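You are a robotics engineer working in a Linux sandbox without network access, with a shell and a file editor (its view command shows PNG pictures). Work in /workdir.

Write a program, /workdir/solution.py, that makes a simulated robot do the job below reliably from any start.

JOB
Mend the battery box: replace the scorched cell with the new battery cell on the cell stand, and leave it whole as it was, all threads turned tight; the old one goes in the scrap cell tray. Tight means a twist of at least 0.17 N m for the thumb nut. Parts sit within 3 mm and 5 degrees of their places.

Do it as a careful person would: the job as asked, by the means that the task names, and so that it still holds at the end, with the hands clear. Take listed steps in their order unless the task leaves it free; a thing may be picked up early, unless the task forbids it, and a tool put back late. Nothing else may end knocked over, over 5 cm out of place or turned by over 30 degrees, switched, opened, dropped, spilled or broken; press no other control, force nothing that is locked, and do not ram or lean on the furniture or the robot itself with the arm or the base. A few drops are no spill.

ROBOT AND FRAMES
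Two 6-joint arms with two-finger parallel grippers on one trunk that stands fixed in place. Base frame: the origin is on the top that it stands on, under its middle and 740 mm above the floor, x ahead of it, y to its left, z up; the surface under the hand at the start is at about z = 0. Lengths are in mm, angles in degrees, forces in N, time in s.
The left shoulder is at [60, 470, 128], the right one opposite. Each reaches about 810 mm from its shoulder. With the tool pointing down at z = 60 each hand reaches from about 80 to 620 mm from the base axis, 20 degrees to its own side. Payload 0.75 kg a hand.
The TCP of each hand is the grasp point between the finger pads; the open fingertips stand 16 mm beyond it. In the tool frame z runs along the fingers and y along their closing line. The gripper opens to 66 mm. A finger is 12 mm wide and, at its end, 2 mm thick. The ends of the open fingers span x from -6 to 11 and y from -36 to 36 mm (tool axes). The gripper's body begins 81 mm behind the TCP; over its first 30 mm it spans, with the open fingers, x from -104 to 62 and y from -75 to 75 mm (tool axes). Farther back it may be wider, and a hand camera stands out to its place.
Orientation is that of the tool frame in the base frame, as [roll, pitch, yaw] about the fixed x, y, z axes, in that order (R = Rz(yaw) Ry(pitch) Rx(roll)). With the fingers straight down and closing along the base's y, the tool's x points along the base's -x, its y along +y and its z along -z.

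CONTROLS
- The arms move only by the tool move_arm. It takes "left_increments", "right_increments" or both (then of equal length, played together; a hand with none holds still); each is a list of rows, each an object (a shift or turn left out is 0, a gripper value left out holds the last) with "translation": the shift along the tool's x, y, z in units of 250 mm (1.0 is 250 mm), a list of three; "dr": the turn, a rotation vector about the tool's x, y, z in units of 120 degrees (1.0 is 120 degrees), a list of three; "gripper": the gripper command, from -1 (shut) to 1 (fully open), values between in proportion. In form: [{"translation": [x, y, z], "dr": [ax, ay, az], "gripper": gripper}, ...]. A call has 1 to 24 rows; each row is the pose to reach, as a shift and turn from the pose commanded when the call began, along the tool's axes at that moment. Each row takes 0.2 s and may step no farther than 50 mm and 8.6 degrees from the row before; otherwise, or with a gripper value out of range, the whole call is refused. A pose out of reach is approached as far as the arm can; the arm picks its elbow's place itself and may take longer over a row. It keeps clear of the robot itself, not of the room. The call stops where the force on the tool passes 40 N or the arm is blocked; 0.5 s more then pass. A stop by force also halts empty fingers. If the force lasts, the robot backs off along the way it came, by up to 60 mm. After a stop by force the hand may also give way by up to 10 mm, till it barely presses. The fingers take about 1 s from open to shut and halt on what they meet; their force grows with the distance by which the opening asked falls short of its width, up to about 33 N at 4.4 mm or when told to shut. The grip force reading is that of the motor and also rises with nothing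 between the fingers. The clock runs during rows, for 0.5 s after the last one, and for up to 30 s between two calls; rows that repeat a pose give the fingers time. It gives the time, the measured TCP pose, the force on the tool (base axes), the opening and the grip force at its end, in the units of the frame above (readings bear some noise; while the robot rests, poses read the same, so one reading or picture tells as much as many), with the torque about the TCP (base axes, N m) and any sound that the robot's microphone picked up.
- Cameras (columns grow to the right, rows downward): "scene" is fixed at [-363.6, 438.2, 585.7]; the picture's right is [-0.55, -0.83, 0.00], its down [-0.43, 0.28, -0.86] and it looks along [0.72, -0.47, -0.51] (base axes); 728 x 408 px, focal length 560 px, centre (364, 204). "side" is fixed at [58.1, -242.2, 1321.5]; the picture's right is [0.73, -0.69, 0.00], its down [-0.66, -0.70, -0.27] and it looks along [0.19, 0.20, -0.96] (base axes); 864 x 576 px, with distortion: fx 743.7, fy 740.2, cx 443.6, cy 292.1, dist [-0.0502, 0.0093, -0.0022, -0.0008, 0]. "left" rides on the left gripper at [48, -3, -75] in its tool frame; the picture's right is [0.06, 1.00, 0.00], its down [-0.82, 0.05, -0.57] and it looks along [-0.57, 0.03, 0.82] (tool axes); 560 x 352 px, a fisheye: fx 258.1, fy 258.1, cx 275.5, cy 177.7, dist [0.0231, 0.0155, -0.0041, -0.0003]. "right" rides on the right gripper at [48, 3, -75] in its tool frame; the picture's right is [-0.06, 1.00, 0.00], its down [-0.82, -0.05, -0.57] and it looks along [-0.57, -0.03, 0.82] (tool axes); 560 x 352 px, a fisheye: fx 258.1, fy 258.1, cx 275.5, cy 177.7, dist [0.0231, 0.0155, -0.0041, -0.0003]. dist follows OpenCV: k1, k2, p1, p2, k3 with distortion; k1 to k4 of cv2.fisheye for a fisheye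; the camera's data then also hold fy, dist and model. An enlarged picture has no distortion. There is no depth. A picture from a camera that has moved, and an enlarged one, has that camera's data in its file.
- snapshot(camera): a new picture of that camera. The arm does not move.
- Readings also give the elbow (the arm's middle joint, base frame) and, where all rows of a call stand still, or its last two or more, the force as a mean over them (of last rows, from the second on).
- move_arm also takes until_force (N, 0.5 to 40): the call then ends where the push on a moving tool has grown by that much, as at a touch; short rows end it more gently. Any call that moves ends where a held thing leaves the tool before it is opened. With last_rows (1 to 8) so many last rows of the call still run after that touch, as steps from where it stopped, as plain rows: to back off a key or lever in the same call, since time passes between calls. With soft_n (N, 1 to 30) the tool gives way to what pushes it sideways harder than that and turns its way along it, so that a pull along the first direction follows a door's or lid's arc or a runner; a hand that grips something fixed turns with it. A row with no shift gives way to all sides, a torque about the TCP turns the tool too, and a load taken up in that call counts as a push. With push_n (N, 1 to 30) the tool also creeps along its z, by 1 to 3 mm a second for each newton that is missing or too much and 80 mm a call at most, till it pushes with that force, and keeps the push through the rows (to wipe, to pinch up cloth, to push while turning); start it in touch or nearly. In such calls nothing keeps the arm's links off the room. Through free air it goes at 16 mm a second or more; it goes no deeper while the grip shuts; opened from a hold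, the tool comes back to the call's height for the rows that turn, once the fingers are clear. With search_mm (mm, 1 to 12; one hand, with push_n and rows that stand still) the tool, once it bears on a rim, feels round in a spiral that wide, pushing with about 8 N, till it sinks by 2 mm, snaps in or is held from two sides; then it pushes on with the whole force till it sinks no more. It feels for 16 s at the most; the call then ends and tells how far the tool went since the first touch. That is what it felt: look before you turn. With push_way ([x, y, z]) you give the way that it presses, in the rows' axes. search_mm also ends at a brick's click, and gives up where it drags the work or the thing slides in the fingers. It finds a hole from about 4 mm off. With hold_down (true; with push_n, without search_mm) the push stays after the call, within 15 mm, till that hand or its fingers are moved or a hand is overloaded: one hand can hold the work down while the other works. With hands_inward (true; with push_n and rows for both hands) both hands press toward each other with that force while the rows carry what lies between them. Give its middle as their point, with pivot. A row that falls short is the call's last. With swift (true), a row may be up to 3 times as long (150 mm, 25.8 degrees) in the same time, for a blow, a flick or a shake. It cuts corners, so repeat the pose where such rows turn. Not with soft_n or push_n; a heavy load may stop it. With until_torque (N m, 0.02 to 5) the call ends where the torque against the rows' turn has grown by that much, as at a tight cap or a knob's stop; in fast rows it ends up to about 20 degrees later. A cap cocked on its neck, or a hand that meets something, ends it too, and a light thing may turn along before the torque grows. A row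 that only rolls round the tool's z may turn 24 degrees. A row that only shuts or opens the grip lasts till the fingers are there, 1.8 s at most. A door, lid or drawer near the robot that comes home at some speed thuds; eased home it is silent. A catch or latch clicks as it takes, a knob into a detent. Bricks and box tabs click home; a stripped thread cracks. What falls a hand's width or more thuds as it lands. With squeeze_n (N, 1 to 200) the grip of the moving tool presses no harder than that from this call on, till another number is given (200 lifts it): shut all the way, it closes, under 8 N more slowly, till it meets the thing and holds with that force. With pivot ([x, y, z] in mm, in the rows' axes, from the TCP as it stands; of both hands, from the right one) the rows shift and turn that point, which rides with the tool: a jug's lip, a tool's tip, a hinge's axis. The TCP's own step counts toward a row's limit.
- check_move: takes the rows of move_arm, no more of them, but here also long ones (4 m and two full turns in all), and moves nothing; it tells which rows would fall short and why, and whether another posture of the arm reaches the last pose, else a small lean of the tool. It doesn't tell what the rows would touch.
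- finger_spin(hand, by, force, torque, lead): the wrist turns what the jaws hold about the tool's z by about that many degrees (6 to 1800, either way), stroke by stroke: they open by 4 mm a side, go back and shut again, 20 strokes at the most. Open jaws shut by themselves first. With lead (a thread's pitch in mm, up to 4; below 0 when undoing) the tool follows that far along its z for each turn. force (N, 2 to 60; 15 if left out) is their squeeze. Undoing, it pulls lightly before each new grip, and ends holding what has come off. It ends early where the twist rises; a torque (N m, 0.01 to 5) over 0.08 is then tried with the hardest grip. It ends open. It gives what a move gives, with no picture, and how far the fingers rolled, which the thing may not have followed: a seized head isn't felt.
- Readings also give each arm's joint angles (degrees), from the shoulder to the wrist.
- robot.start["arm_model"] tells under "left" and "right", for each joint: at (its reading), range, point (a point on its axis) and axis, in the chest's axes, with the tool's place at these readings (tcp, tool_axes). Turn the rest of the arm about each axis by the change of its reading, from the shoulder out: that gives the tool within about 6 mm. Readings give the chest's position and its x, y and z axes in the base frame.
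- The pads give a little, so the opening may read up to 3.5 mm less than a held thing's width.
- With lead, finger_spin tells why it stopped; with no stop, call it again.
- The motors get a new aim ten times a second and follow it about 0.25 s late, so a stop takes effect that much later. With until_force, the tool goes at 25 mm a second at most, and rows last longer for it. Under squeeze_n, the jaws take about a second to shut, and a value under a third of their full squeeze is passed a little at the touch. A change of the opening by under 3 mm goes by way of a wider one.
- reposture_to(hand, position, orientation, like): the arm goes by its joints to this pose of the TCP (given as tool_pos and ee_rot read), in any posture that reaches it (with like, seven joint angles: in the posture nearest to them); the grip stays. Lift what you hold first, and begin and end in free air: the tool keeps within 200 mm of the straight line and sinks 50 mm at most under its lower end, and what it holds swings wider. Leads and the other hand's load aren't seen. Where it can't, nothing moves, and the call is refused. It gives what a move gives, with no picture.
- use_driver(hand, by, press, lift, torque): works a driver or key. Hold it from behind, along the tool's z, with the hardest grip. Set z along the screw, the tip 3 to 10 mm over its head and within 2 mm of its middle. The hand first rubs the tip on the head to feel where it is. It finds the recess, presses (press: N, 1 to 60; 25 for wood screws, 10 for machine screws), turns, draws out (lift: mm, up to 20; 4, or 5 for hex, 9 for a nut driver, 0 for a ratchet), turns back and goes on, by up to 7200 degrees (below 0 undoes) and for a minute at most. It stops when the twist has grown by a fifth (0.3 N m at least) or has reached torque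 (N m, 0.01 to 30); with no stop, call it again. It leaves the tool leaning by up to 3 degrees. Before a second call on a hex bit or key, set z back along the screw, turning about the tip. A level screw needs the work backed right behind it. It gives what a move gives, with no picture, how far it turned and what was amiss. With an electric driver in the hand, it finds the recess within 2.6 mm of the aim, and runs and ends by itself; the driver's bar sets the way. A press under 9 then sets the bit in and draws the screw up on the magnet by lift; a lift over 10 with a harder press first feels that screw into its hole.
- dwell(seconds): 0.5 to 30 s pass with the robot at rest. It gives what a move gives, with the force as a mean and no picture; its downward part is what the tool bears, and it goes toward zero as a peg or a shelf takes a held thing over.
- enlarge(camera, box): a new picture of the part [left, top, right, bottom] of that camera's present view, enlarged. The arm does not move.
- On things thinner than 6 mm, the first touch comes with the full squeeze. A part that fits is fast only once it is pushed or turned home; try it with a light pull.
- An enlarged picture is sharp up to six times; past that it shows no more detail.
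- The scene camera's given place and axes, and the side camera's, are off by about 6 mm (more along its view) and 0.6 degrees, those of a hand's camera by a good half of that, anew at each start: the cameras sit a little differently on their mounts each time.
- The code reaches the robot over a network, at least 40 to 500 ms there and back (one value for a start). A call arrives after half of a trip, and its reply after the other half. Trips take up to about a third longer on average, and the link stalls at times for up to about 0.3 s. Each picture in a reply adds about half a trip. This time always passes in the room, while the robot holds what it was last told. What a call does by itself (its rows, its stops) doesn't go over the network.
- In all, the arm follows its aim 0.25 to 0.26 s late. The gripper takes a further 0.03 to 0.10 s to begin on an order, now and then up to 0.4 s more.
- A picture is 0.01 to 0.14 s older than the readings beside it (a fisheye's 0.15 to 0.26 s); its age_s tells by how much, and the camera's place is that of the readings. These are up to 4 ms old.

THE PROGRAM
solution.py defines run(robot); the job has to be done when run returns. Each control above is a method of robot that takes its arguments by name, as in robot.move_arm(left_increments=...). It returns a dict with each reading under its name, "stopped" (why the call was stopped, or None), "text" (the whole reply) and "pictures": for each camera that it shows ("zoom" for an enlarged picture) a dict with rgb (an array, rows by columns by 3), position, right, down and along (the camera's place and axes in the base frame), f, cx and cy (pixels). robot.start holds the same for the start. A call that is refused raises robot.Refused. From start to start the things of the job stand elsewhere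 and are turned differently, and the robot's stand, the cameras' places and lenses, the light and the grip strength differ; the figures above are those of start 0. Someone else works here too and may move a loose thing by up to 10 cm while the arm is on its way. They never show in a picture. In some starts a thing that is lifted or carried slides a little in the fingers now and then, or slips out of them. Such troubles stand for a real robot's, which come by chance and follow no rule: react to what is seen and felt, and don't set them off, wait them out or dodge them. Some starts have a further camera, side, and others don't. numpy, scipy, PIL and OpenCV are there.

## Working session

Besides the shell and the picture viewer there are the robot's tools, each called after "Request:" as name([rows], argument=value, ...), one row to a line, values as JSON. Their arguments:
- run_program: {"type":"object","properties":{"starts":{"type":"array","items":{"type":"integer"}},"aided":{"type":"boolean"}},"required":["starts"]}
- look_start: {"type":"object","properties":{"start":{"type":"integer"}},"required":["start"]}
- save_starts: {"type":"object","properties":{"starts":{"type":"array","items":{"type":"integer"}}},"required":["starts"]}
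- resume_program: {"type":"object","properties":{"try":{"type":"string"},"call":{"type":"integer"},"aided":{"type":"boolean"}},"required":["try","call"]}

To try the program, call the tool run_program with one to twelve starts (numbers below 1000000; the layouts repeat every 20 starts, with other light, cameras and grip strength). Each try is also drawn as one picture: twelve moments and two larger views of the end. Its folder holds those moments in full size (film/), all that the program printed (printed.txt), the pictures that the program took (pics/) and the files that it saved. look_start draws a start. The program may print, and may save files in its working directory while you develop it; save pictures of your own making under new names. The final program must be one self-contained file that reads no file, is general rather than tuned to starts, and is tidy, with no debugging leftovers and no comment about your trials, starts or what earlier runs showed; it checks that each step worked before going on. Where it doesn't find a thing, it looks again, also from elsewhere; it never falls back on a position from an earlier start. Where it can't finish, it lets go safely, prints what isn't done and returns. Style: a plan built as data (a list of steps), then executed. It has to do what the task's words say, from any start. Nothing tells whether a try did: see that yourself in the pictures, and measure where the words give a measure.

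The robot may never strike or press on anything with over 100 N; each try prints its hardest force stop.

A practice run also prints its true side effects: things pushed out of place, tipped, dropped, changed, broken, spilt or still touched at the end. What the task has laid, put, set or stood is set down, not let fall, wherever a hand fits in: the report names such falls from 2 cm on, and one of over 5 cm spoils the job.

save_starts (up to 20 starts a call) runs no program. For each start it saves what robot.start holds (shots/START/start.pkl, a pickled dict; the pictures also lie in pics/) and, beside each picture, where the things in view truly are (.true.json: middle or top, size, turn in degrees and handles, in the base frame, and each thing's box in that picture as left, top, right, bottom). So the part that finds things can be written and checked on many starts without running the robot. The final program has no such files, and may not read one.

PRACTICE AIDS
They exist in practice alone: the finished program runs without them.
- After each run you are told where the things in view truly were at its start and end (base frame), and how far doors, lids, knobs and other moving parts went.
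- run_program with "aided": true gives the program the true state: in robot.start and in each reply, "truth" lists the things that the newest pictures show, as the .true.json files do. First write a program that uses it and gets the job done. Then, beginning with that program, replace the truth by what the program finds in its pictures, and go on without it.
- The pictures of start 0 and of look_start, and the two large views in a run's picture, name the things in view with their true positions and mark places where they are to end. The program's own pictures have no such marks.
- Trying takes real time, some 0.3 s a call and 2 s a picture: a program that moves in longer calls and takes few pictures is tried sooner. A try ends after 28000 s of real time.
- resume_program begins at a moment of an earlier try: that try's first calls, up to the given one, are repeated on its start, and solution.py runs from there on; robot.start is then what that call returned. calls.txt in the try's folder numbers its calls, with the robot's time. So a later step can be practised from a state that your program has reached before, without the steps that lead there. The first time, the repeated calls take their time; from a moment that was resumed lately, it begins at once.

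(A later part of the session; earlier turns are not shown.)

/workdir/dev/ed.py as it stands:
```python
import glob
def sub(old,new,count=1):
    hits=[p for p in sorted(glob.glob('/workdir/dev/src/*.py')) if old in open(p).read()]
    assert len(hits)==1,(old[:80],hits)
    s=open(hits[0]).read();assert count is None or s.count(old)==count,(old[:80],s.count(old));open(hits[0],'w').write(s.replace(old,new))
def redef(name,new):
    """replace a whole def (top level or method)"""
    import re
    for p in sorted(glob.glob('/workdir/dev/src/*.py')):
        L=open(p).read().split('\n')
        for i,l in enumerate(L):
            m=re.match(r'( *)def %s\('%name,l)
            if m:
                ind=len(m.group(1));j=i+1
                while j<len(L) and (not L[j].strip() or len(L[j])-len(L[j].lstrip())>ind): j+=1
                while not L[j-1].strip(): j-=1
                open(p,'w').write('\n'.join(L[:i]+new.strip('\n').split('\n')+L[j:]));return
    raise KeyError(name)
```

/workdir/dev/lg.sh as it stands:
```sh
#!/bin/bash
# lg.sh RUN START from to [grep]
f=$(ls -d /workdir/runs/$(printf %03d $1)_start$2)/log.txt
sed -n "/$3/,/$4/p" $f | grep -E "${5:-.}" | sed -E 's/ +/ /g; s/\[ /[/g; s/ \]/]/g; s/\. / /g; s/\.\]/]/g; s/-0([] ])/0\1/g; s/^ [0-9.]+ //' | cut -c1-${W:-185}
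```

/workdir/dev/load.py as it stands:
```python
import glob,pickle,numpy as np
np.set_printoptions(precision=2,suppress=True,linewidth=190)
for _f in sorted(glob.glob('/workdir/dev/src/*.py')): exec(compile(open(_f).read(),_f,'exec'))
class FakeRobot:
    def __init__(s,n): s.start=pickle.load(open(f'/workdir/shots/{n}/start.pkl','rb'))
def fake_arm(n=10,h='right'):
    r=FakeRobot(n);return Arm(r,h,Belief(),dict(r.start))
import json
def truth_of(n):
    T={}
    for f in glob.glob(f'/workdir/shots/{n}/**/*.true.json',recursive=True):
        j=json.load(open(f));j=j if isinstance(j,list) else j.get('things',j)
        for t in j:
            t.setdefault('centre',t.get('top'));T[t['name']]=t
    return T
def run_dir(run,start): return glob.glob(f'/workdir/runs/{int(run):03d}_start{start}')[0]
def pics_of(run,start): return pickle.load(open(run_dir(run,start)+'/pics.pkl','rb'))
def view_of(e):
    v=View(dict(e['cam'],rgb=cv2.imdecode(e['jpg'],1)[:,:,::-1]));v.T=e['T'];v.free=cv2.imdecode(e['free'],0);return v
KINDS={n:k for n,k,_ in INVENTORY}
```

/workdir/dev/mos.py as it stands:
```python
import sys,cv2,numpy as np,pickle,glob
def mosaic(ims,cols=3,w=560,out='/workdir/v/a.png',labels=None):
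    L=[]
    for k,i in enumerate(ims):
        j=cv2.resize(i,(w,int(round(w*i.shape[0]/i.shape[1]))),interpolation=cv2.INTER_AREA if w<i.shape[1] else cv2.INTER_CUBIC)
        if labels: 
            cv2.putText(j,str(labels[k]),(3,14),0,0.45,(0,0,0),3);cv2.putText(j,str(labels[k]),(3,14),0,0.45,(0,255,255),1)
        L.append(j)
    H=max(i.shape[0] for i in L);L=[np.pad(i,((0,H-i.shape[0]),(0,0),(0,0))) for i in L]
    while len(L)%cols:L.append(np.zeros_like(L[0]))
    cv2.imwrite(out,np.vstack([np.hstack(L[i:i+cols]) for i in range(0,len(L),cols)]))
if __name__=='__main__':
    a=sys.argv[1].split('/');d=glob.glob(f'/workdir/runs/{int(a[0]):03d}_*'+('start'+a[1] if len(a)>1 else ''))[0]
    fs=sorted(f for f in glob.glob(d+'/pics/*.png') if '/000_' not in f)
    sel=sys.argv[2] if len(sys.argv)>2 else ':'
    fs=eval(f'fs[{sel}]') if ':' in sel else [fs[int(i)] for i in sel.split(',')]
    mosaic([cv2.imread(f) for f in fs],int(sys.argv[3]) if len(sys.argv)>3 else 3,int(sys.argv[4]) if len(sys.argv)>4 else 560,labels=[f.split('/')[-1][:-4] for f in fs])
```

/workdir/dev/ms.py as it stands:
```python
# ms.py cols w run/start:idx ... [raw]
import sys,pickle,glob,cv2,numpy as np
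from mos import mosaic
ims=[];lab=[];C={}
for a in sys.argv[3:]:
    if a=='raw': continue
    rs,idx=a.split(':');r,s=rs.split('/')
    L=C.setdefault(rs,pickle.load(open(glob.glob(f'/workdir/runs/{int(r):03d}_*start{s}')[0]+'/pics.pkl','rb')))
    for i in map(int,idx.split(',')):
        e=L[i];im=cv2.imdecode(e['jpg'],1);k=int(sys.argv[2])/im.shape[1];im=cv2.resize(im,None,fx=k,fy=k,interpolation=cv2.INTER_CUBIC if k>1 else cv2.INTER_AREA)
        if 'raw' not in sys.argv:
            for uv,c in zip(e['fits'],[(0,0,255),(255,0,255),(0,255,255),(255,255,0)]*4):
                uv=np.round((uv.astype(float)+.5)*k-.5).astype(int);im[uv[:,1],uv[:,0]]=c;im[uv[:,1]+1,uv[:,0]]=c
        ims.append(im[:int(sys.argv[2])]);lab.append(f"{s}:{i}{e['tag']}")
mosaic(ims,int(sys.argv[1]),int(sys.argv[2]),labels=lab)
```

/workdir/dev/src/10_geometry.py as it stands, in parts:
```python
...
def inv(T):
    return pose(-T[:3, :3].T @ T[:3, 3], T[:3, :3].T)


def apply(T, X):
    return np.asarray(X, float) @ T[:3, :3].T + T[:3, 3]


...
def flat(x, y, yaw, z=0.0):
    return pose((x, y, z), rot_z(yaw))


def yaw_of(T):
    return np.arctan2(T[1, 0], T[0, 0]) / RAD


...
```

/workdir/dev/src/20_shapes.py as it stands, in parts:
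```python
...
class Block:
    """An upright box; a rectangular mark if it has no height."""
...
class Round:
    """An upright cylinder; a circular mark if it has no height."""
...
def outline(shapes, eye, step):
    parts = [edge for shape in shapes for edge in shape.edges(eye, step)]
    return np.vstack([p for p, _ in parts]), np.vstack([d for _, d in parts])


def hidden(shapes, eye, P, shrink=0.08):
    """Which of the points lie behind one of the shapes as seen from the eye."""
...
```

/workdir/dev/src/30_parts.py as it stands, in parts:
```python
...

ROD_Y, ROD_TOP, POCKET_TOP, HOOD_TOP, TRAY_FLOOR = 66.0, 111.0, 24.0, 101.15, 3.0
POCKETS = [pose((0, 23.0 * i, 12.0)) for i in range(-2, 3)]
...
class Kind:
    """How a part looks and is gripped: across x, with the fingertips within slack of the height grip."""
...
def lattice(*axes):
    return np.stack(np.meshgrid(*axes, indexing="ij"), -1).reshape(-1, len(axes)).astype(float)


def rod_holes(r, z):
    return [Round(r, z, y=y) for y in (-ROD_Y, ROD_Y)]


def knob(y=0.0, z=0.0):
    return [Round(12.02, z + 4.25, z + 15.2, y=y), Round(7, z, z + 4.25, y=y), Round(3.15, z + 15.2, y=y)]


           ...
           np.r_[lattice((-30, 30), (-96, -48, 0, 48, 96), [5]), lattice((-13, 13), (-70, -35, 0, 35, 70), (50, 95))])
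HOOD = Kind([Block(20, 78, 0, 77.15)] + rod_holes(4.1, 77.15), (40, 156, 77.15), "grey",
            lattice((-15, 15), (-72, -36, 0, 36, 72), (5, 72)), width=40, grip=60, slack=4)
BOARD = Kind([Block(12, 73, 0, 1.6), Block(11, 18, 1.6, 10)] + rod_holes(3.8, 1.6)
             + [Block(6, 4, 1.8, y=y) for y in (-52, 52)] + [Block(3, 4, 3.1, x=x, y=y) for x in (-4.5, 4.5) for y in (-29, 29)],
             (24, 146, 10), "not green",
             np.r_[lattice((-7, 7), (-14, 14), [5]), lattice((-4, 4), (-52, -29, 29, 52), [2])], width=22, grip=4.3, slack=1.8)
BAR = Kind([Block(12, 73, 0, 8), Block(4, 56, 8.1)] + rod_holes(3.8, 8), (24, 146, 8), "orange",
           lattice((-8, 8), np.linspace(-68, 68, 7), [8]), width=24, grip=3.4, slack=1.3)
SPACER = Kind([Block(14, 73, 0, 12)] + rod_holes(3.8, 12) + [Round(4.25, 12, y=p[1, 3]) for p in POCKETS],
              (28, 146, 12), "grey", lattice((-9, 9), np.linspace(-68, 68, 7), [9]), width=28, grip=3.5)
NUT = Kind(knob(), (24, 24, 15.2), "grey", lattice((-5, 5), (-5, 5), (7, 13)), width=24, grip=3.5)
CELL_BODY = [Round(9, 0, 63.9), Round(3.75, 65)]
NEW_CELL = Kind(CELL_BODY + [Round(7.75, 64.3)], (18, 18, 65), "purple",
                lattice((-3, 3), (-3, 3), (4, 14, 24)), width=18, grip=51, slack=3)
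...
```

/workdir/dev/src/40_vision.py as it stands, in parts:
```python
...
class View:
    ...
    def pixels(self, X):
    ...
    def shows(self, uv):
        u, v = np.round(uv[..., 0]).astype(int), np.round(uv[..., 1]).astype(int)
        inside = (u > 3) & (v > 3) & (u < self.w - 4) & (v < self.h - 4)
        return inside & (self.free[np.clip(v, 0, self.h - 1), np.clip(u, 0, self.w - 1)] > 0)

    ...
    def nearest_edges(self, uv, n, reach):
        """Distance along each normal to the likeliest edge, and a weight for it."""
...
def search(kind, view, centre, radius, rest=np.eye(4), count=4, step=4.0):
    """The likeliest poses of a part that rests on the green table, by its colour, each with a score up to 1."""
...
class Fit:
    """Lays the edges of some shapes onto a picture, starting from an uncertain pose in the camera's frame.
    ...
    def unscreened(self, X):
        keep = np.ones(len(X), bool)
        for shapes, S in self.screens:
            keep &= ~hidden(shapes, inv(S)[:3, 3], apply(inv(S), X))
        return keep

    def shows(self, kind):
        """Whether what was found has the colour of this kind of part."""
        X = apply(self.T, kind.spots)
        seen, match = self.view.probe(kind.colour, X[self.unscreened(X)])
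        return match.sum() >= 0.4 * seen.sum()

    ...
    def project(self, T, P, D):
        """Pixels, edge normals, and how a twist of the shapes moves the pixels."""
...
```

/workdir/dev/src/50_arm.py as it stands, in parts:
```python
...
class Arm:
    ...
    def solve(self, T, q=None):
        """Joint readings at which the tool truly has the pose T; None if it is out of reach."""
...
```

View /workdir/v/a.png

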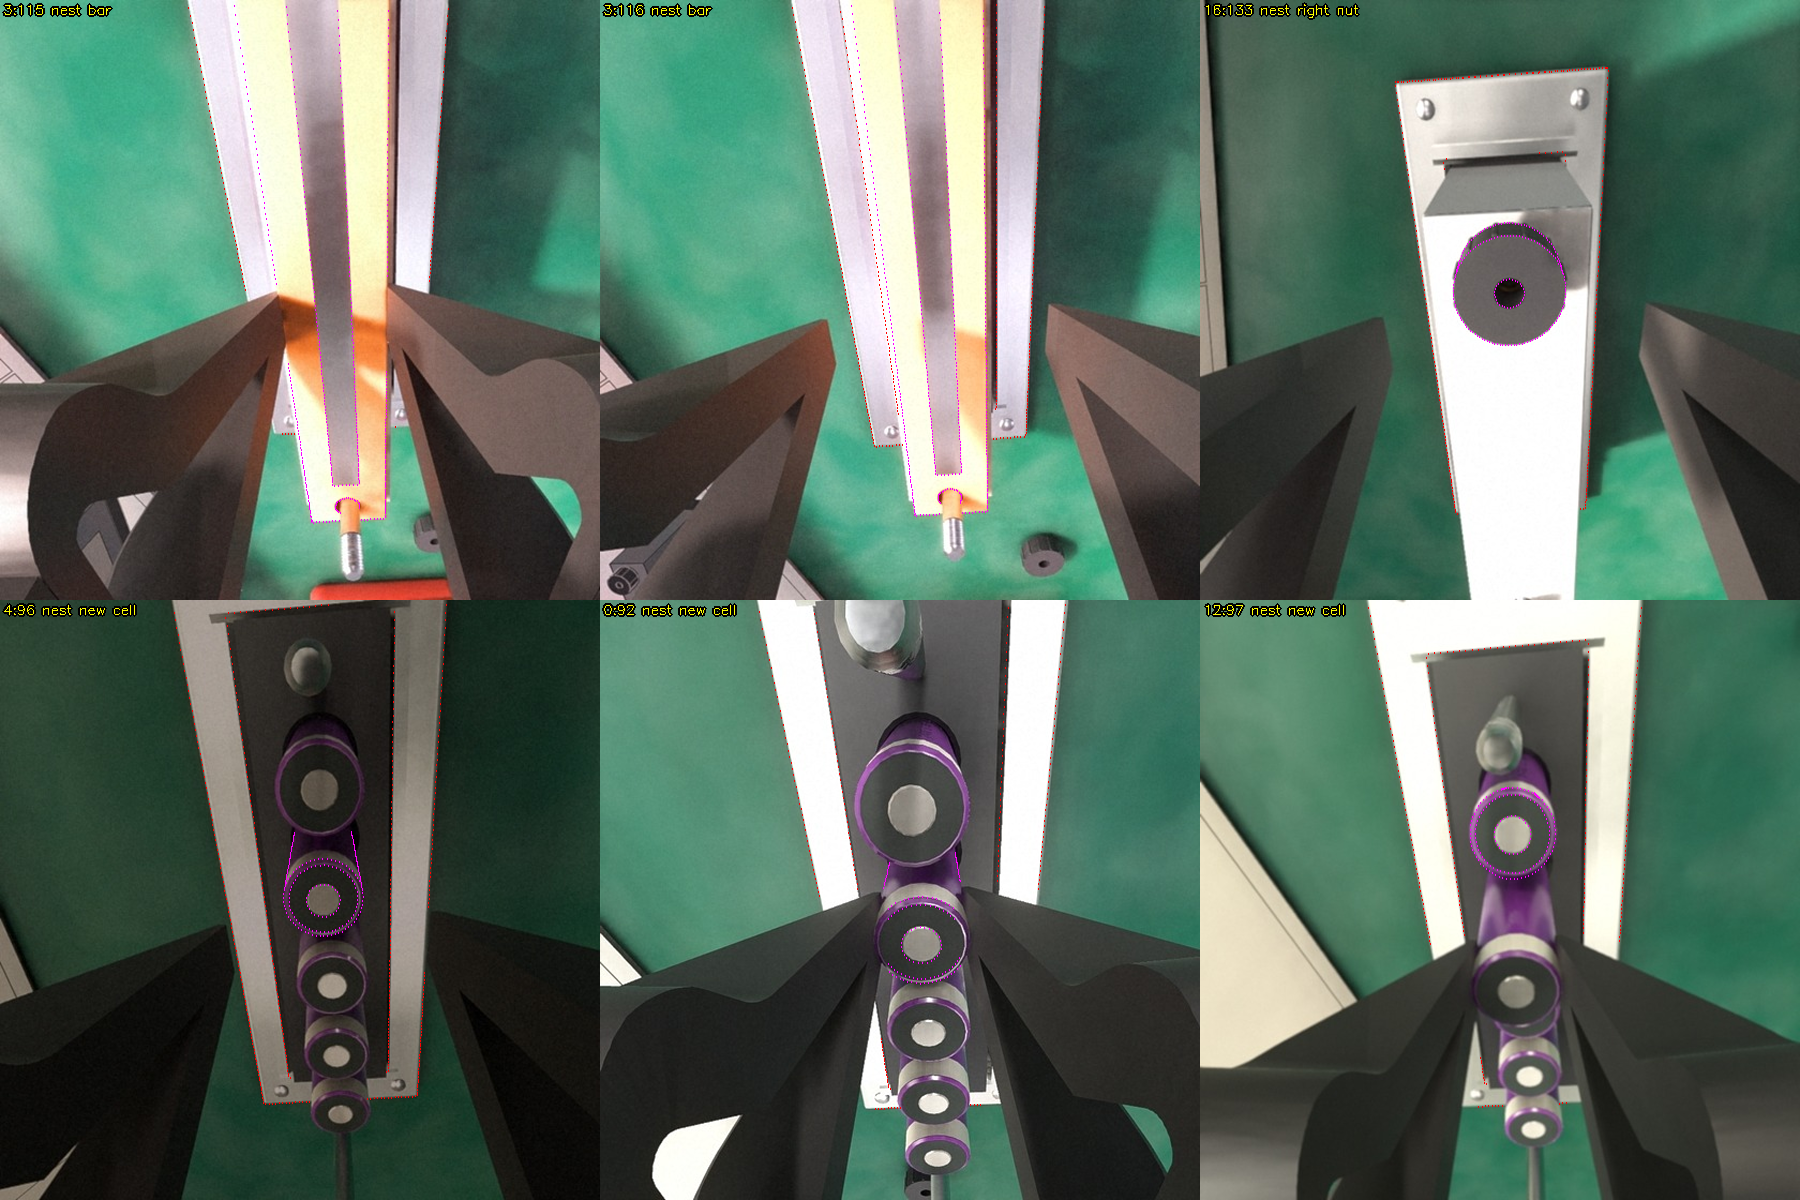

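```bash
cd /workdir/dev && cat > cal.py <<'EOF'
from load import *
import sys
STARTS=[0,1,3,4,7,9,16,18,19,22]
M={
'new cell':(lambda p:[Round(p[0],p[6],p[1]),Round(p[2],65),Round(p[3],p[4]),Round(p[0],p[5]),Round(p[0],p[7])],[9,63.9,3.75,7.75,64.3,62.8,0,57.5],12),
'scorched cell':(lambda p:[Round(p[0],p[3],p[1]),Round(p[2],65)],[9,63.9,3.75,0],12),
'nut':(lambda p:[Round(p[0],p[1],p[2]),Round(p[4],0,p[1]),Round(p[3],p[5])],[12.02,4.25,15.2,3.15,7,15.2],None),
'bar':(lambda p:[Block(p[0],p[1],0,p[2]),Block(p[3],p[4],p[5])]+rod_holes(p[6],p[2]),[12,73,8,4,56,8.1,3.8],80),
'spacer':(lambda p:[Block(p[0],p[1],0,p[2])]+rod_holes(p[3],p[2])+[Round(p[4],p[2],y=i*p[5]) for i in range(-2,3)],[14,73,12,3.8,4.25,23],68),
'hood':(lambda p:[Block(p[0],p[1],0,p[2])]+rod_holes(p[3],p[2]),[20,78,77.15,4.1],24),
'board':(lambda p:[Block(p[0],p[1],0,1.6),Block(p[2],p[3],1.6,p[4])]+rod_holes(p[5],1.6)+[Block(p[6],p[7],1.8,y=y*p[8]) for y in(-1,1)]+[Block(p[9],p[10],p[13],x=x*p[11],y=y*p[12]) for x in(-1,1) for y in(-1,1)],[12,73,11,18,10,3.8,6,4,52,3,4,4.5,29,3.1],88)}
def cases(name,zs):
    out=[]
    for st in STARTS:
        P=pics_of(20,st);k=0
        for e in P:
            c=e.get('cases',[None])[-1]
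            if not c or name not in c['name'] or not c['ok'] or c['place'] in('hand','tray'): continue
            W=e['T']@c['start'];z=0 if c['place']=='table' else zs or 101.15
            if abs(W[2,3]-z)>1: continue
            k+=1
            if k>7: break
            W=flat(*W[:2,3],yaw_of(W),z);out.append((view_of(e),inv(e['T'])@W,c['covs'][0]+np.diag([1,1,0,0,0,.3]),[(KINDS[n].shapes,S) for n,S in c['screens']]))
    return out
for name in sys.argv[1:]:
    f,p,zs=M[name];p=np.array(p,float);p0=p.copy();C=cases(name,zs)
    for it in range(4):
        A=np.eye(len(p))/.7**2;b=-A@(p-p0);sup=[];dz=[]
        for v,T,cov,sc in C:
            step=max(1,4*T[2,3]/v.f);F=Fit(v,f(p),T,cov,sc,step);sup.append(F.support);dz.append(F.shift[2])
            if F.support<.6: continue
            eye=inv(F.T)[:3,3];P,D=outline(f(p),eye,step);X=apply(F.T,P)
            keep=v.shows(v.pixels(X))&~hidden(f(p),eye,P)&F.unscreened(X);uv,n,J,sh=F.project(F.T,P[keep],D[keep]);J=np.einsum('ni,nij->nj',n,J);K=[]
            for d in np.eye(len(p)):
                for h in(1e-5,-1e-5):
                    Q=outline(f(p+h*d),eye,step)[0]
                    if len(Q)==len(P): break
                K.append(((v.pixels(apply(F.T,Q[keep]))-uv)*n).sum(1)/h)
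            K=np.array(K).T;d,s=v.nearest_edges(uv,n,5-it);w=sh*s/(1+(d/(2-.4*it))**2)
            B=np.linalg.inv(J.T@(J*w[:,None])+F.prior);KJ=K.T@(J*w[:,None])
            A+=K.T@(K*w[:,None])-KJ@B@KJ.T;b+=K.T@(w*d)-KJ@B@(J.T@(w*d)-F.prior@F.shift)
        p=p+np.linalg.solve(A,b)
        if it in(0,3): print(name,len(C),'sup %.2f dz %.2f+-%.2f'%(np.mean(sup),np.mean(dz),np.std(dz)),p,flush=True)
    print('   sd',np.sqrt(np.diag(np.linalg.inv(A))))
EOF
(python3 cal.py 'new cell' 'scorched cell' nut > /tmp/a 2>&1 &  python3 cal.py bar spacer hood board > /tmp/b 2>&1; wait); cat /tmp/a /tmp/b; python3 ms.py 3 560 20/12:92,93 20/0:89 raw
```

```text
new cell 63 sup 0.74 dz 1.21+-1.19 [ 9.09 64.15  3.75  8.04 64.91 64.07  1.02 57.3 ]
new cell 63 sup 0.94 dz 0.11+-0.77 [ 9.11 64.19  3.76  8.08 64.96 64.19  1.14 57.32]
   sd [0.01 0.01 0.   0.01 0.01 0.01 0.07 0.02]
scorched cell 51 sup 0.79 dz 0.59+-0.79 [ 8.99 64.2   3.75  0.98]
scorched cell 51 sup 0.84 dz 0.23+-0.58 [ 9.08 64.29  3.79  1.23]
   sd [0.01 0.01 0.01 0.1 ]
nut 62 sup 0.83 dz -0.66+-0.80 [11.97  4.25 15.17  3.3   7.   15.21]
nut 62 sup 0.88 dz -0.21+-0.77 [11.93  4.21 15.18  3.3   7.   15.21]
   sd [0.03 0.24 0.22 0.01 0.7  0.22]
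bar 42 sup 0.88 dz -0.24+-0.72 [11.93 73.09  7.63  4.06 56.11  7.94  3.9 ]
bar 42 sup 0.94 dz 0.42+-1.08 [11.86 73.14  7.58  4.06 56.13  7.92  3.93]
   sd [0.01 0.03 0.09 0.   0.03 0.1  0.01]
spacer 42 sup 0.92 dz 0.49+-0.50 [14.1  73.15 11.94  3.77  4.29 23.02]
spacer 42 sup 0.93 dz 0.16+-0.52 [14.11 73.19 11.93  3.75  4.3  23.03]
   sd [0.01 0.02 0.07 0.01 0.   0.01]
hood 54 sup 0.96 dz -0.23+-1.15 [19.96 78.11 76.97  3.99]
hood 54 sup 0.96 dz 0.04+-1.00 [19.94 78.13 76.97  3.95]
   sd [0.01 0.04 0.09 0.01]
board 36 sup 0.75 dz -0.17+-0.41 [11.92 73.03 11.09 18.1   9.84  3.92  6.11  4.09 52.15  3.05  4.03  4.5  29.13  2.71]
board 36 sup 0.79 dz -0.18+-0.46 [11.86 73.06 11.14 18.11  9.77  4.01  6.15  4.13 52.17  3.1   4.03  4.48 29.21  2.62]
   sd [0.01 0.03 0.01 0.02 0.05 0.01 0.01 0.01 0.02 0.01 0.01 0.01 0.02 0.04]
```

View /workdir/v/a.png

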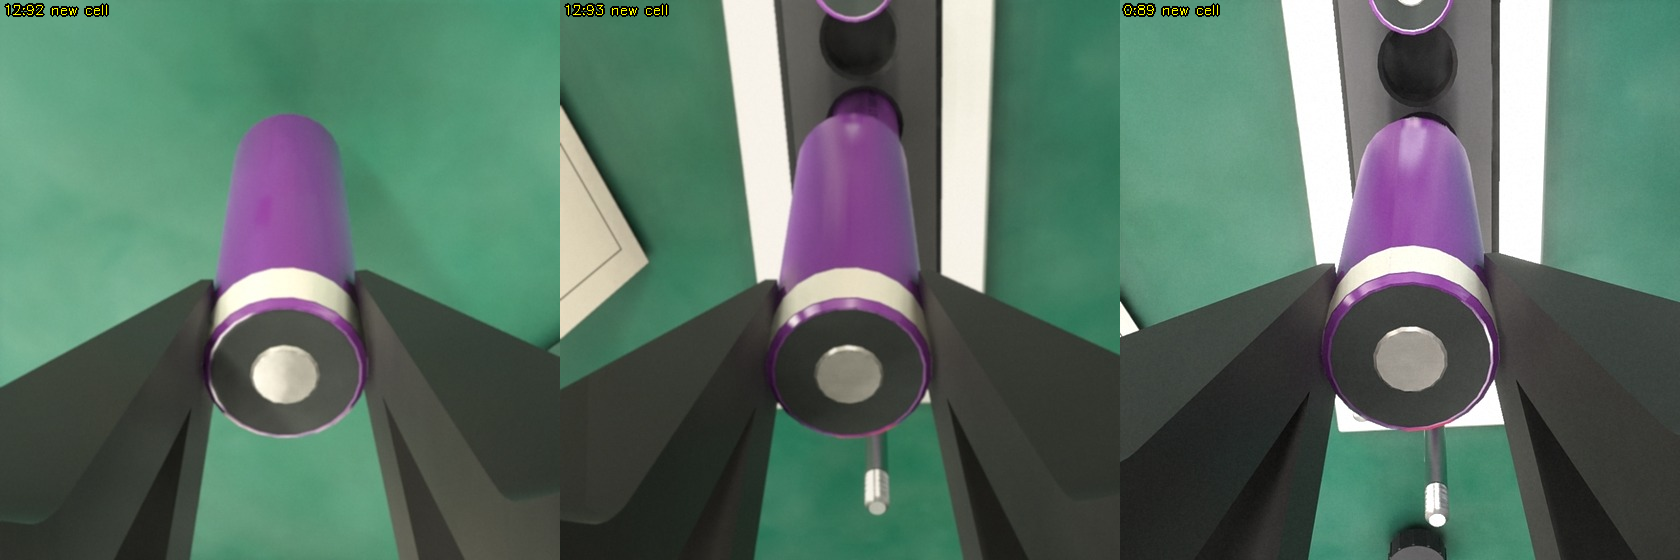

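```bash
cd /workdir/dev && cat > /tmp/e.py <<'EOF'
from ed import *
sub('66.0, 111.0, 24.0, 101.15, 3.0','66.0, 111.0, 24.0, 101.0, 3.0')
sub('[Round(12.02, z + 4.25, z + 15.2, y=y), Round(7, z, z + 4.25, y=y), Round(3.15, z + 15.2, y=y)]','[Round(11.93, z + 4.2, z + 15.2, y=y), Round(7, z, z + 4.2, y=y), Round(3.3, z + 15.2, y=y)]')
sub('HOOD = Kind([Block(20, 78, 0, 77.15)] + rod_holes(4.1, 77.15), (40, 156, 77.15), "grey",','HOOD = Kind([Block(19.95, 78.1, 0, 77)] + rod_holes(3.95, 77), (40, 156, 77), "grey",')
sub('''BOARD = Kind([Block(12, 73, 0, 1.6), Block(11, 18, 1.6, 10)] + rod_holes(3.8, 1.6)
             + [Block(6, 4, 1.8, y=y) for y in (-52, 52)] + [Block(3, 4, 3.1, x=x, y=y) for x in (-4.5, 4.5) for y in (-29, 29)],
''','''BOARD = Kind([Block(11.87, 73.05, 0, 1.6), Block(11.13, 18.1, 1.6, 9.8)] + rod_holes(4, 1.6)
             + [Block(6.15, 4.13, 1.8, y=y) for y in (-52.15, 52.15)]
             + [Block(3.1, 4.03, 2.6, x=x, y=y) for x, y in lattice((-4.5, 4.5), (-29.2, 29.2))],
''')
sub('[Block(12, 73, 0, 8), Block(4, 56, 8.1)] + rod_holes(3.8, 8)','[Block(11.9, 73.1, 0.3, 7.7), Block(4.06, 56.1, 8)] + rod_holes(3.93, 7.7)')
sub('[Block(14, 73, 0, 12)] + rod_holes(3.8, 12) + [Round(4.25, 12,','[Block(14.1, 73.2, 0, 12)] + rod_holes(3.75, 12) + [Round(4.3, 12,')
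sub('CELL_BODY = [Round(9, 0, 63.9), Round(3.75, 65)]','CELL_BODY = [Round(9.1, 1.1, 64.2), Round(3.77, 65)]')
sub('[Round(7.75, 64.3)]','[Round(8.08, 64.95), Round(9.1, 57.3)]')
EOF
PYTHONPATH=. python3 /tmp/e.py; W=150 ./lg.sh 20 19 'put back the spacer' 'put on the left' ' T$|hand ok|box ok|==|roll' | sed -E 's/mv r \[[0-9.-]+ [0-9.-]+ /z/; s/h9[01] //; s/ o[0-9.]+ T//; s/TRUE.* d /d /; s/^c[0-9]+ //' | awk '/^z/{printf "%s |",$0;next}/^roll/{printf "%s %s %s %s %s|",$2,$7,$8,$9,$10;next}{print "\n" $0}' | grep -v '^$' | cut -c1-900
```

```text
== put back the spacer cpu 56
1021.4 c692 p122 r spacer hand ok 0.97/0.97 n462 [0 0 0 0 0.3 -0.2] at [350 -468.6 21.7] tilt 0.1 in [4 0 18.6] TRUE [338 -475 28] tilt 0 yaw -120.0 d
1027.7 c695 p123 r spacer hand ok 0.93/0.93 n462 [0 0 0 0 -0.1 0] at [274.4 -120.4 123.8] tilt 1.3 in [4 0 18.6] TRUE [261 -126 130] tilt 1 yaw -90.0 
1029.5 c697 p124 r carrier box ok 0.84/0.84 n130 [0.2 0.2 -0.1 0 0.1 0.1] at [324.2 -83.4 0.3] tilt 0.3 d [-0.4 0.2
1035.9 c702 p125 r spacer hand ok 0.94/0.94 n462 [0 0 -0.1 0.1 0.1 0] at [324.1 -82.6 126] tilt 0.6 in [4 0 18.6] TRUE [310 -89 132] tilt 0 yaw -90.0 
1041.1 c706 z128.4] err [1 0.1 0.2] F2.0
1042.2 c707 z123.4] err [0.7 0 -0.6] F3.6
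1043.2 c708 z118.4] err [0.6 -0.7 -0.7] F4.8
1044.3 c709 z113.4] err [0.8 -0.6 2.2] F5.4
1045.6 c710 z108.4] err [0.8 0.2 3.5] F7.6
1046.8 c712 p126 r spacer hand ok 0.90/0.91 n445 [0 -0.8 0.2 -5.5 -0.1 -0.1] at [325.5 -84 93.5] tilt 5.3 in [4.8 0 18.4] TRUE [312 -90 99] tilt 5 yaw
1049.7 c713 z135.9] err [0.4 -0.6 -2.2] F-5.7
1053.9 c717 p127 r spacer hand ok 0.97/0.96 n474 [-0.1 -0.2 0.4 -0.7 0.2 -0.1] at [324 -84.1 126.1] tilt 1.1 in [5 0.1 18] TRUE [310 -90 131] tilt 1 y
1058.9 c721 z128.2] err [0.2 -0.2 -0.2] F2.9
1059.9 c722 z123.2] err [0.5 -0.5 -0.5] F2.9
1061.0 c723 z118.2] err [-0.1 0 -0.1] F4.0
1062.1 c724 z113.2] err [0.3 -0.2 4.7] F8.8
1063.3 c726 p128 r spacer hand ok 0.89/0.94 n474 [0.1 0 -0.1 -0.3 -0.2 0.1] at [325.1 -83.2 100.1] tilt 0.3 in [5 0 18] TRUE [311 -89 105] tilt 0 yaw 
1065.9 c727 z135.7] err [-0.8 -0.5 -1.3] F-4.3
1070.0 c731 p129 r spacer hand ok 0.89/0.89 n469 [0 0 -0.2 0.2 -0.1 0] at [325 -82.2 127.7] tilt 0.3 in [5 0 18.2] TRUE [311 -88 133] tilt 0 yaw -90.0
1075.4 c735 z128.5] err [0.1 0 1.6] F8.3
1076.6 c737 p130 r spacer hand ok 0.96/0.96 n475 [0 0 0 -0.1 -0.1 0] at [324.8 -82.2 111] tilt 0.2 in [5 0 18.2] TRUE [311 -88 117] tilt 0 yaw -90.0 d
1078.7 c738 z136] err [-0.9 -1.4 -1.2] F-4.8
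1083.1 c742 p131 r spacer hand ok 0.93/0.93 n471 [0 0 0 0 -0.1 0] at [325.4 -84.5 126.8] tilt 0.1 in [5 0 18.2] d 
1088.2 c746 z128.5] err [0.2 0.4 0.1] F3.9
1089.2 c747 z123.5] err [-0.3 0.5 -1.4] F2.7
1090.3 c748 z118.5] err [-0.3 0.5 1] F3.1
1091.4 c749 z113.5] err [-0.1 -0.2 1.2] F3.3
1092.7 c750 z108.5] err [0.4 0.3 1] F3.0
1093.8 c751 z103.5] err [0.5 0.4 1.1] F4.1
1095.1 c752 z98.5] err [0.2 -0.1 0.7] F3.0
1096.2 c753 z93.5] err [0.2 -0.4 1] F3.7
1097.5 c754 z88.5] err [0.7 0.4 0.4] F2.7
1098.6 c755 z85] err [0.2 0.5 1.6] F4.9
1099.7 c756 z82] err [0.7 0.8 4.6] F10.1
1100.8 c758 p132 r spacer hand ok 0.89/0.89 n369 [0 0 -0.1 -0.2 0 0] at [325.3 -83.8 68.4] tilt 0.2 in [5 0 18.3] TRUE [311 -90 74] tilt 0 yaw -90.0 d
1106.7 c763 p133 r spacer box ok 0.89/0.89 n464 [0.6 -0.6 0.1 0 0 -0.2] at [325.1 -84 68.4] tilt 0.3 d [0.2 -0.4 0.
1106.7 c763 == put back the contact bar cpu 64
1130.7 c781 p136 r bar hand ok 1.00/1.00 n478 [0.1 -0.4 0.4 0.1 -0.1 0.1] at [401.8 -279.4 20.5] tilt 0.1 in [3.7 -0.1 19.8] TRUE [388 -286 25] tilt 0
1135.7 c784 p137 r bar hand ok 0.99/0.99 n483 [0.1 0.3 -0.3 0 -0.2 0] at [282.2 -119.2 127] tilt 0.7 in [3.4 -0.2 20.1] TRUE [268 -126 132] tilt 1 yaw
1137.5 c786 p138 r carrier box ok 0.79/0.77 n65 [0 -0.4 -0.2 0 -0.2 0] at [324.1 -83.8 0.2] tilt 0.1 d [-0.7 -0.2 -
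1143.6 c791 p139 r bar hand ok 0.98/0.98 n482 [0 0.2 0.4 -0.5 -0.1 -0.1] at [324.7 -83 126.7] tilt 0.2 in [3.2 -0.1 19.7] TRUE [311 -90 131] tilt 0 ya
1148.6 c795 z129.5] err [0 0.2 0.9] F1.6
1149.7 c796 z124.5] err [-0.1 0.2 0.7] F3.3
1150.7 c797 z119.5] err [-0.2 0 0.9] F2.9
1151.8 c798 z114.5] err [0 -0.3 0.4] F2.7
1152.9 c799 z109.5] err [0.3 0.7 0.2] F2.9
1154.0 c800 z104.5] err [0.7 0.1 0.9] F2.1
1155.5 c801 z98] err [0.2 0.2 1.6] F5.5
1156.5 c802 z95] err [0.3 0.6 4.4] F7.6
1157.7 c804 p140 r bar hand ok 0.95/0.95 n466 [-0.1 0.3 0.1 -0.8 0.1 0.1] at [324.6 -83 79.7] tilt 0.6 in [2.9 -0.1 19.7] TRUE [311 -90 84] tilt 0 yaw
1163.4 c809 p141 r bar box ok 0.89/0.96 n478 [0.1 -0.2 -0.1 -0.1 0.1 0.1] at [324.4 -84.1 80.2] tilt 0.2 d [0.4 -0.
1163.4 c809 == put back the board cpu 67
1189.7 c829 p144 r board hand ok 0.69/0.72 n491 [0 0.4 -0.4 0.3 0.1 0] at [280.8 -459.5 21.8] tilt 0.6 in [3.1 0 21.2] TRUE [269 -467 28] tilt 1 yaw -
1196.1 c832 p145 r board hand ok 0.73/0.72 n493 [0.2 0 -0.1 0 0 0] at [283.7 -120.4 123.6] tilt 1.3 in [3.1 -0.1 21.2] TRUE [270 -127 129] tilt 2 yaw 
1198.0 c834 p146 r carrier box ok 0.79/0.84 n60 [0.1 -0.1 0 -0.1 -0.1 -0.1] at [324.2 -83.9 0.2] tilt 0.0 d [-0.8 -
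1203.8 c839 p147 r board hand ok 0.75/0.75 n490 [-0.1 -0.2 0.7 -0.4 -0.4 -0.1] at [324.7 -83.5 127.1] tilt 0.7 in [3.4 0 20.6] TRUE [311 -90 132] tilt
1209.2 c843 z130.3] err [-0.2 -0.7 -0.1] F2.9
1210.3 c844 z125.3] err [0.2 -0.4 1.5] F3.4
1211.5 c845 z120.3] err [0 -0.5 1.1] F3.3
1212.8 c846 z115.3] err [-0.1 -0.3 0.7] F3.5
1214.0 c847 z110.3] err [0.3 0.2 0.4] F2.8
1215.0 c848 z106.8] err [0.3 -0.1 1.8] F5.9
1216.1 c849 z103.8] err [0.4 0 4.6] F10.1
1217.3 c851 p148 r board hand ok 0.72/0.72 n473 [-0.1 0 0.2 -0.4 0.1 0.1] at [324.6 -83.7 88] tilt 0.3 in [3.4 0.1 20.3] TRUE [311 -90 93] tilt 0 yaw 
1223.1 c856 p149 r board box ok 0.77/0.81 n561 [0.2 -0.3 -0.3 -0.1 -0.3 0] at [324.4 -84.2 88.1] tilt 0.3 d [0.4 0.
1223.1 c856 == put back the hood cpu 72
1247.7 c875 p152 r hood hand ok 0.97/0.97 n150 [0.1 0.4 -0.1 -0.1 0 0] at [78.8 -187.3 21.3] tilt 0.1 in [2.5 -0.1 76.5] TRUE [65 -195 60] tilt 0 yaw 
1252.3 c878 p153 r hood hand ok 0.97/0.97 n149 [0 -0.2 0 0.3 0 0.1] at [251.5 -118.3 125.5] tilt 0.7 in [2.7 -0.1 76.5] TRUE [238 -126 165] tilt 1 yaw
1254.1 c880 p154 r carrier box ok 0.79/0.78 n51 [0 0.2 -0.1 0 -0.1 0.1] at [324.2 -83.7 0.2] tilt 0.1 d [-0.8 -0.1 
1262.0 c885 p155 r hood hand ok 1.00/1.00 n149 [-0.1 -0.1 0.1 0 0 0] at [323.7 -84.1 50.2] tilt 0.3 in [2.8 0 76.4] TRUE [310 -92 89] tilt 0 yaw -90.0
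1266.7 c889 z112] err [0.5 0 0.9] F2.5
1267.9 c890 z107] err [0.5 1.1 1.3] F3.1
1269.2 c891 z102] err [0.2 0.4 0.9] F2.5
1270.2 c892 z98.6] err [0.9 0.7 1.4] F2.5
1271.3 c893 z95.6] err [0.5 0.9 4.3] F5.7
1272.5 c895 p156 r hood hand ok 0.96/0.96 n141 [0 -0.2 0 -0.1 0 0] at [324.8 -82.9 23.3] tilt 0.1 in [3 0 76.4] d [
1278.5 c900 p157 r hood box ok 0.95/0.95 n206 [0.6 0.4 -0.2 -0.1 0.2 0.2] at [324.8 -83.4 24.1] tilt 0.1 d [-0.1 0.
1278.5 c900 == put on the right thumb nut cpu 75
1305.7 c919 p160 r right nut hand ok 0.74/0.74 n149 [0 -0.2 0.1 0 0.1 0] at [330.9 -248.7 21.7] tilt 0.2 in [4.4 0 19.6] TRUE [318 -255 30] tilt 1 yaw
1314.3 c923 p161 r right nut hand ok 0.68/0.68 n150 [0 0 -0.1 -0.1 0 0] at [325.2 -129.5 127.1] tilt 0.8 in [4.4 0 19.7] TRUE [311 -136 135] tilt 1 ya
1316.1 c925 p162 r hood box ok 0.96/0.96 n271 [0 -0.3 0.2 0 0 0.1] at [324.7 -83.7 24.2] tilt 0.1 d [-0.1 0 -0.2]
1316.1 c925 p162 r carrier box ok 0.75/0.74 n72 [0.3 0 0.2 0 0.1 -0.1] at [324.4 -83.7 0.3] tilt 0.1 d [-0.5 -0.1 -
1321.5 c930 p163 r right nut hand ok 0.87/0.88 n145 [0 0.1 -0.1 0.1 0 0] at [323.9 -149.5 125.2] tilt 0.4 in [4.3 0.1 19.8] TRUE [310 -156 133] tilt 0
1326.2 c934 z129.5] err [0.1 -0.3 1.3] F3.9
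1327.3 c935 z125.2] err [0.1 -0.1 1.2] F3.8
1328.4 c936 z122.2] err [0.1 -0.1 4] F10.6
1329.6 c938 p164 r right nut hand ok 0.90/0.90 n145 [0 0 0 0 0 0] at [324.5 -149.8 106.7] tilt 0.1 in [4.3 0.1 19.7] TRUE [311 -156 114] tilt 0 yaw 17
1335.3 c943 p165 r right nut box ok 0.89/0.90 n212 [0 0 -0.5 0 0 0] at [324.4 -149.8 107.2] tilt 0.1 d [-0.6 -0.2 
1335.3 c943 == tighten the right thumb nut cpu 79
1338.6 c946 p166 r right nut box ok 0.91/0.91 n207 [-0.1 0.1 -0.4 0 0.1 0] at [324.2 -149.8 107] tilt 0.1 d [-0.7 
1351.6 c957 p167 r right nut box ok 0.87/0.87 n225 [0.1 0 -0.2 0 0.1 0] at [324.3 -149.8 106.9] tilt 0.2 d [-0.6 -
1355.3 c958 roll -78 q6 -117 [324.2 -150.3 126.8] M-0.07 F-0.2 o22.8 g33
1360.0 c959 roll 234 q6 117 [323.8 -149.8 126.4] M0.10 F0.7 o22.8 g33
1364.1 c960 roll -234 q6 -117 [324.6 -149.7 126.6] M-0.09 F-0.5 o22.8 g33
1368.3 c961 roll 234 q6 116 [323.7 -149.5 125.8] M0.11 F0.2 o22.8 g33
1372.6 c962 roll -234 q6 -117 [324.4 -149.9 125.8] M-0.10 F-0.6 o22.3 g32
1376.9 c963 roll 234 q6 117 [323.7 -150.1 125.2] M0.10 F1.3 o22.3 g33
1381.0 c964 roll -234 q6 -117 [324.7 -149.8 125.4] M-0.06 F0.1 o22.3 g33
1386.8 c965 roll 234 q6 117 [323.8 -149.9 124.7] M0.13 F-0.3 o22.3 g33
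1391.3 c966 roll -234 q6 -117 [324.4 -150.2 125] M-0.04 F-0.5 o22.8 g32
1396.0 c967 roll 234 q6 117 [323.9 -150.1 124.5] M0.13 F0.2 o22.8 g33
1400.1 c968 roll -234 q6 -117 [324.7 -150.3 124.3] M-0.13 F0.0 o22.8 g33
1404.8 c969 roll 234 q6 117 [323.6 -149.6 123.8] M0.11 F-0.7 o22.8 g33
1408.8 c970 roll -234 q6 -117 [324.2 -149.9 123.7] M-0.02 F1.8 o22.6 g33
1414.3 c971 roll 234 q6 117 [324.2 -150.2 123.3] M0.10 F-0.2 o22.6 g32
1418.4 c972 roll -234 q6 -117 [324.1 -150.2 123.3] M0.04 F0.2 o22.3 g33
1425.7 c973 roll 234 q6 116 [324 -150 122.7] M0.15 F-0.1 o22.3 g33
1429.8 c974 roll -234 q6 -117 [324.5 -150.1 122.8] M-0.14 F1.6 o22.6 g34
1438.2 c975 roll 234 q6 117 [323.8 -149.8 122] M0.14 F0.3 o22.6 g33
1442.3 c976 roll -234 q6 -117 [324.2 -149.9 122.1] M0.01 F1.0 o22.8 g33
1446.2 c977 roll 234 q6 -49 [323.8 -150 122] M-0.25 F0.0 o22.8 g34
1448.7 c978 roll 49 q6 -1 [323.7 -149.9 122] M0.11 F0.5 o43.9 g0
1454.1 c982 p168 r right nut box ok 0.95/0.95 n205 [-0.3 0 -0.4 -0.1 0 0] at [324.1 -149.8 100.7] tilt 0.0 d [0.2 -
1465.4 c991 p169 r right nut box ok 0.91/0.92 n225 [0.1 0 0 0 0.1 0] at [324.2 -149.8 100.7] tilt 0.1 d [0.2 -0.2 -
1467.7 c992 roll -30 q6 -68 [322.9 -147.3 120.5] M-0.02 F-1.3 o43.9 g0
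1469.0 c993 roll 3 q6 -66 [323.3 -148.1 120.4] M0.08 F-0.9 o43.9 g0
1470.3 c994 roll 3 q6 -63 [323.2 -148.1 120.5] M0.08 F-0.5 o43.9 g0
1471.6 c995 roll 3 q6 -60 [323.2 -148 120.5] M0.11 F-0.9 o43.9 g0
1472.9 c996 roll 3 q6 -57 [323.2 -148 120.5] M0.06 F-1.1 o43.9 g0
1474.2 c997 roll 3 q6 -54 [322.8 -147.6 120.5] M0.06 F-0.9 o43.9 g0
1475.4 c998 roll 3 q6 -51 [322.9 -147.7 120.6] M0.07 F-1.0 o43.9 g0
1477.3 c999 roll 0 q6 -51 [323.2 -147.9 120.6] M-0.02 F0.3 o22.8 g33
1478.6 c1000 roll 3 q6 -48 [322.6 -147.7 121] M0.17 F0.4 o22.8 g33
1479.9 c1001 roll 3 q6 -45 [322.7 -147.6 121] M0.25 F0.8 o22.8 g33
1481.2 c1002 roll 3 q6 -42 [322.7 -147.6 121] M0.25 F-0.3 o22.8 g33
1482.5 c1003 roll 3 q6 -39 [322.7 -147.6 121] M0.26 F-0.3 o22.8 g33
1483.7 c1004 roll 3 q6 -36 [322.8 -147.6 120.9] M0.27 F0.1 o22.8 g33
1485.0 c1005 roll 3 q6 -33 [322.8 -147.7 121] M0.27 F0.7 o22.8 g33
1486.3 c1006 roll 3 q6 -30 [322.8 -147.7 121] M0.34 F0.4 o22.8 g33
1487.6 c1007 roll 3 q6 -28 [322.9 -147.7 121] M0.34 F-0.1 o22.8 g33
1488.9 c1008 roll 3 q6 -24 [323.1 -147.8 121] M0.30 F0.0 o22.8 g33
1490.1 c1009 roll 3 q6 -22 [323.2 -147.6 121] M0.39 F0.1 o22.8 g33
1491.4 c1010 roll 1 q6 -20 [323.1 -147.5 121.1] M0.37 F0.0 o22.8 g33
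1495.5 c1014p170 r right nut box ok 0.90/0.91 n198 [-0.6 0 -0.1 0 0 0] at [323.6 -149.9 100.7] tilt 0.1 d [-0.4 -
1495.5 c1014== put on the left thumb nut cpu 82
```

```bash
cd /workdir/dev && W=150 ./lg.sh 20 16 'put on the right' 'zzz' 'roll|TROU|!!|> ' | head -24;  grep -c 'left the tool' ../runs/020_*/log.txt | tr '\n' ' '; grep -h '!!' ../runs/020_*/log.txt | sed -E 's/.*!!//; s/[0-9.]+/N/g' | sort | uniq -c
```

```text
1175.0 c723 > straddle right right nut
1195.9 c738 > take_hold right right nut
1201.2 c742 > insert right right nut
1201.2 c742 > sight_rods right right nut
1219.2 c755 > press right
1223.9 c760 > let_go right
1230.5 c765 > unscrew right right nut
1230.5 c765 > straddle right right nut
1252.6 c779 roll 138 q6 116 [211.1 -156.1 124.7] M0.11 F-0.3 o22.5 g33
1252.6 c780 !! move_arm stopped in row 5 (right hand): the held thing left the tool; the commanded pose is now the measured one []
1254.3 c780 TROUBLE stopped in row 5 (right hand): the held thing left the tool; the commanded pose is now the measured one
1254.3 c780 > unscrew right right nut
1254.3 c780 > straddle right right nut
1280.2 c796 roll 138 q6 117 [211.4 -158.1 125.4] M0.12 F-0.7 o22.8 g33
1283.4 c797 roll -234 q6 -116 [211.6 -157.7 125.6] M-0.12 F0.6 o22.8 g33
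1287.6 c798 roll 234 q6 117 [211.8 -158.2 125.9] M0.12 F0.4 o22.3 g34
1290.8 c799 roll -234 q6 -116 [211.9 -157.8 126] M-0.18 F0.3 o22.3 g33
1295.0 c800 roll 234 q6 117 [212.1 -158.1 126.4] M0.01 F-1.2 o22.2 g33
1298.2 c801 roll -234 q6 -116 [212.5 -157.6 126.7] M-0.12 F-0.2 o22.2 g33
1302.4 c802 roll 234 q6 117 [211.8 -158 126.9] M0.13 F0.5 o22.6 g33
1305.6 c803 roll -234 q6 -116 [212 -158.2 126.9] M-0.12 F-0.8 o22.6 g33
1309.9 c804 roll 234 q6 117 [212.5 -158.3 127.2] M0.10 F-0.8 o22.8 g33
1313.1 c805 roll -234 q6 -117 [211.5 -158.5 127.7] M-0.07 F0.2 o22.8 g33
1317.3 c806 roll 234 q6 117 [212 -158.6 127.9] M0.07 F0.1 o22.6 g33
../runs/020_start0/log.txt:0 ../runs/020_start1/log.txt:0 ../runs/020_start12/log.txt:0 ../runs/020_start14/log.txt:1 ../runs/020_start16/log.txt:4 ../runs/020_start18/log.txt:0 ../runs/020_start19/log.txt:6 ../runs/020_start22/log.txt:0 ../runs/020_start3/log.txt:0 ../runs/020_start4/log.txt:0 ../runs/020_start7/log.txt:0 ../runs/020_start9/log.txt:0       6  move_arm stopped in row N (right hand): the held thing left the tool; the commanded pose is now the measured one []
      1  move_arm stopped in row N (right hand): the torque grew by the amount asked; the commanded pose is now the measured one []
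```

```bash
cd /workdir/dev && cat > moved.py <<'EOF'
import re,sys,glob,numpy as np
for f in sorted(glob.glob(f'/workdir/runs/{int(sys.argv[1]):03d}_*/log.txt')):
    last={};out=[];inh={}
    for l in open(f):
        m=re.search(r'c(\d+) *p\d+ [rl] (.*?) (table|hand|box|tray) (ok|FAIL).*?(?:in \[(.*?)\] *)?TRUE \[(.*?)\] tilt (\S+)',l)
        if not m: continue
        n,p=m[2],np.array(m[6].split(),float)
        if m[3]=='table':
            if n not in last and n in('new cell','tray'): out.append(f'{n}{p[:2].astype(int)}')
            if last.get(n) is not None and abs(p-last[n]).max()>4: out.append(f'MOVED c{m[1]} {n} {last[n]}->{p}')
            last[n]=p
        else: last[n]=None
        if m[3]=='hand' and m[5]:
            q=np.array(m[5].split(),float)
            if n in inh and abs(q-inh[n]).max()>2.2: out.append(f'SLID c{m[1]} {n} {(q-inh[n]).round(1)}')
            inh[n]=q
        else: inh.pop(n,None)
    print(f.split('start')[1][:-8],*out[:8])
EOF
python3 moved.py 20; python3 moved.py 18; grep -E 'c2(4[3-9]|50) |^ *2(4[3-9])' ../runs/020_start14/calls.txt | cut -c1-200
```

```text
0 tray[290 290] new cell[142 -82]
1 tray[240 290] new cell[ 180 -132]
12 tray[290 240] new cell[ 339 -268] SLID c549 new cell [12.5  0.2 24.2] SLID c562 new cell [16.3  0.5 -7.5] SLID c569 new cell [17.6  0.3 27.2] SLID c580 new cell [-5.1 -0.4 14.1]
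14 tray[140 290] new cell[289 -27]
16 tray[190 240] new cell[  57 -166]
18 tray[309  50] new cell[ 180 -148] SLID c330 bar [-0.3  0.   2.7]
19 tray[290 240] new cell[ 180 -323]
22 tray[290 340] new cell[ 178 -207]
3 tray[190 290] new cell[ 268 -173]
4 tray[140 240] new cell[ 227 -236]
7 tray[140 240] new cell[  53 -131] SLID c262 hood [0.1 0.  3.4] SLID c385 spacer [0.1 0.  2.5] SLID c429 scorched cell [-0.7  0.   3. ] SLID c479 scorched cell [-2.7 -0.1 10. ]
9 tray[190 240] new cell[335 -53] SLID c499 new cell [-0.2 -0.1  2.9] SLID c618 bar [-0.8  0.1  2.3] SLID c696 bar [-1.   0.1  2.4] SLID c814 bar [-0.7  0.1  2.3]
10 tray[190 290] new cell[ 155 -224] SLID c515 new cell [ 3.1 -0.1  0. ]
2 tray[290 340] new cell[ 178 -207]
5 tray[190 240] new cell[115 -69]
8 tray[ 90 290] new cell[ 233 -103]
243 427.9 s dwell
244 428.0 s enlarge
245 429.6 s move_arm
246 430.7 s move_arm
247 431.8 s move_arm
248 434.3 s move_arm
249 436.5 s move_arm
```

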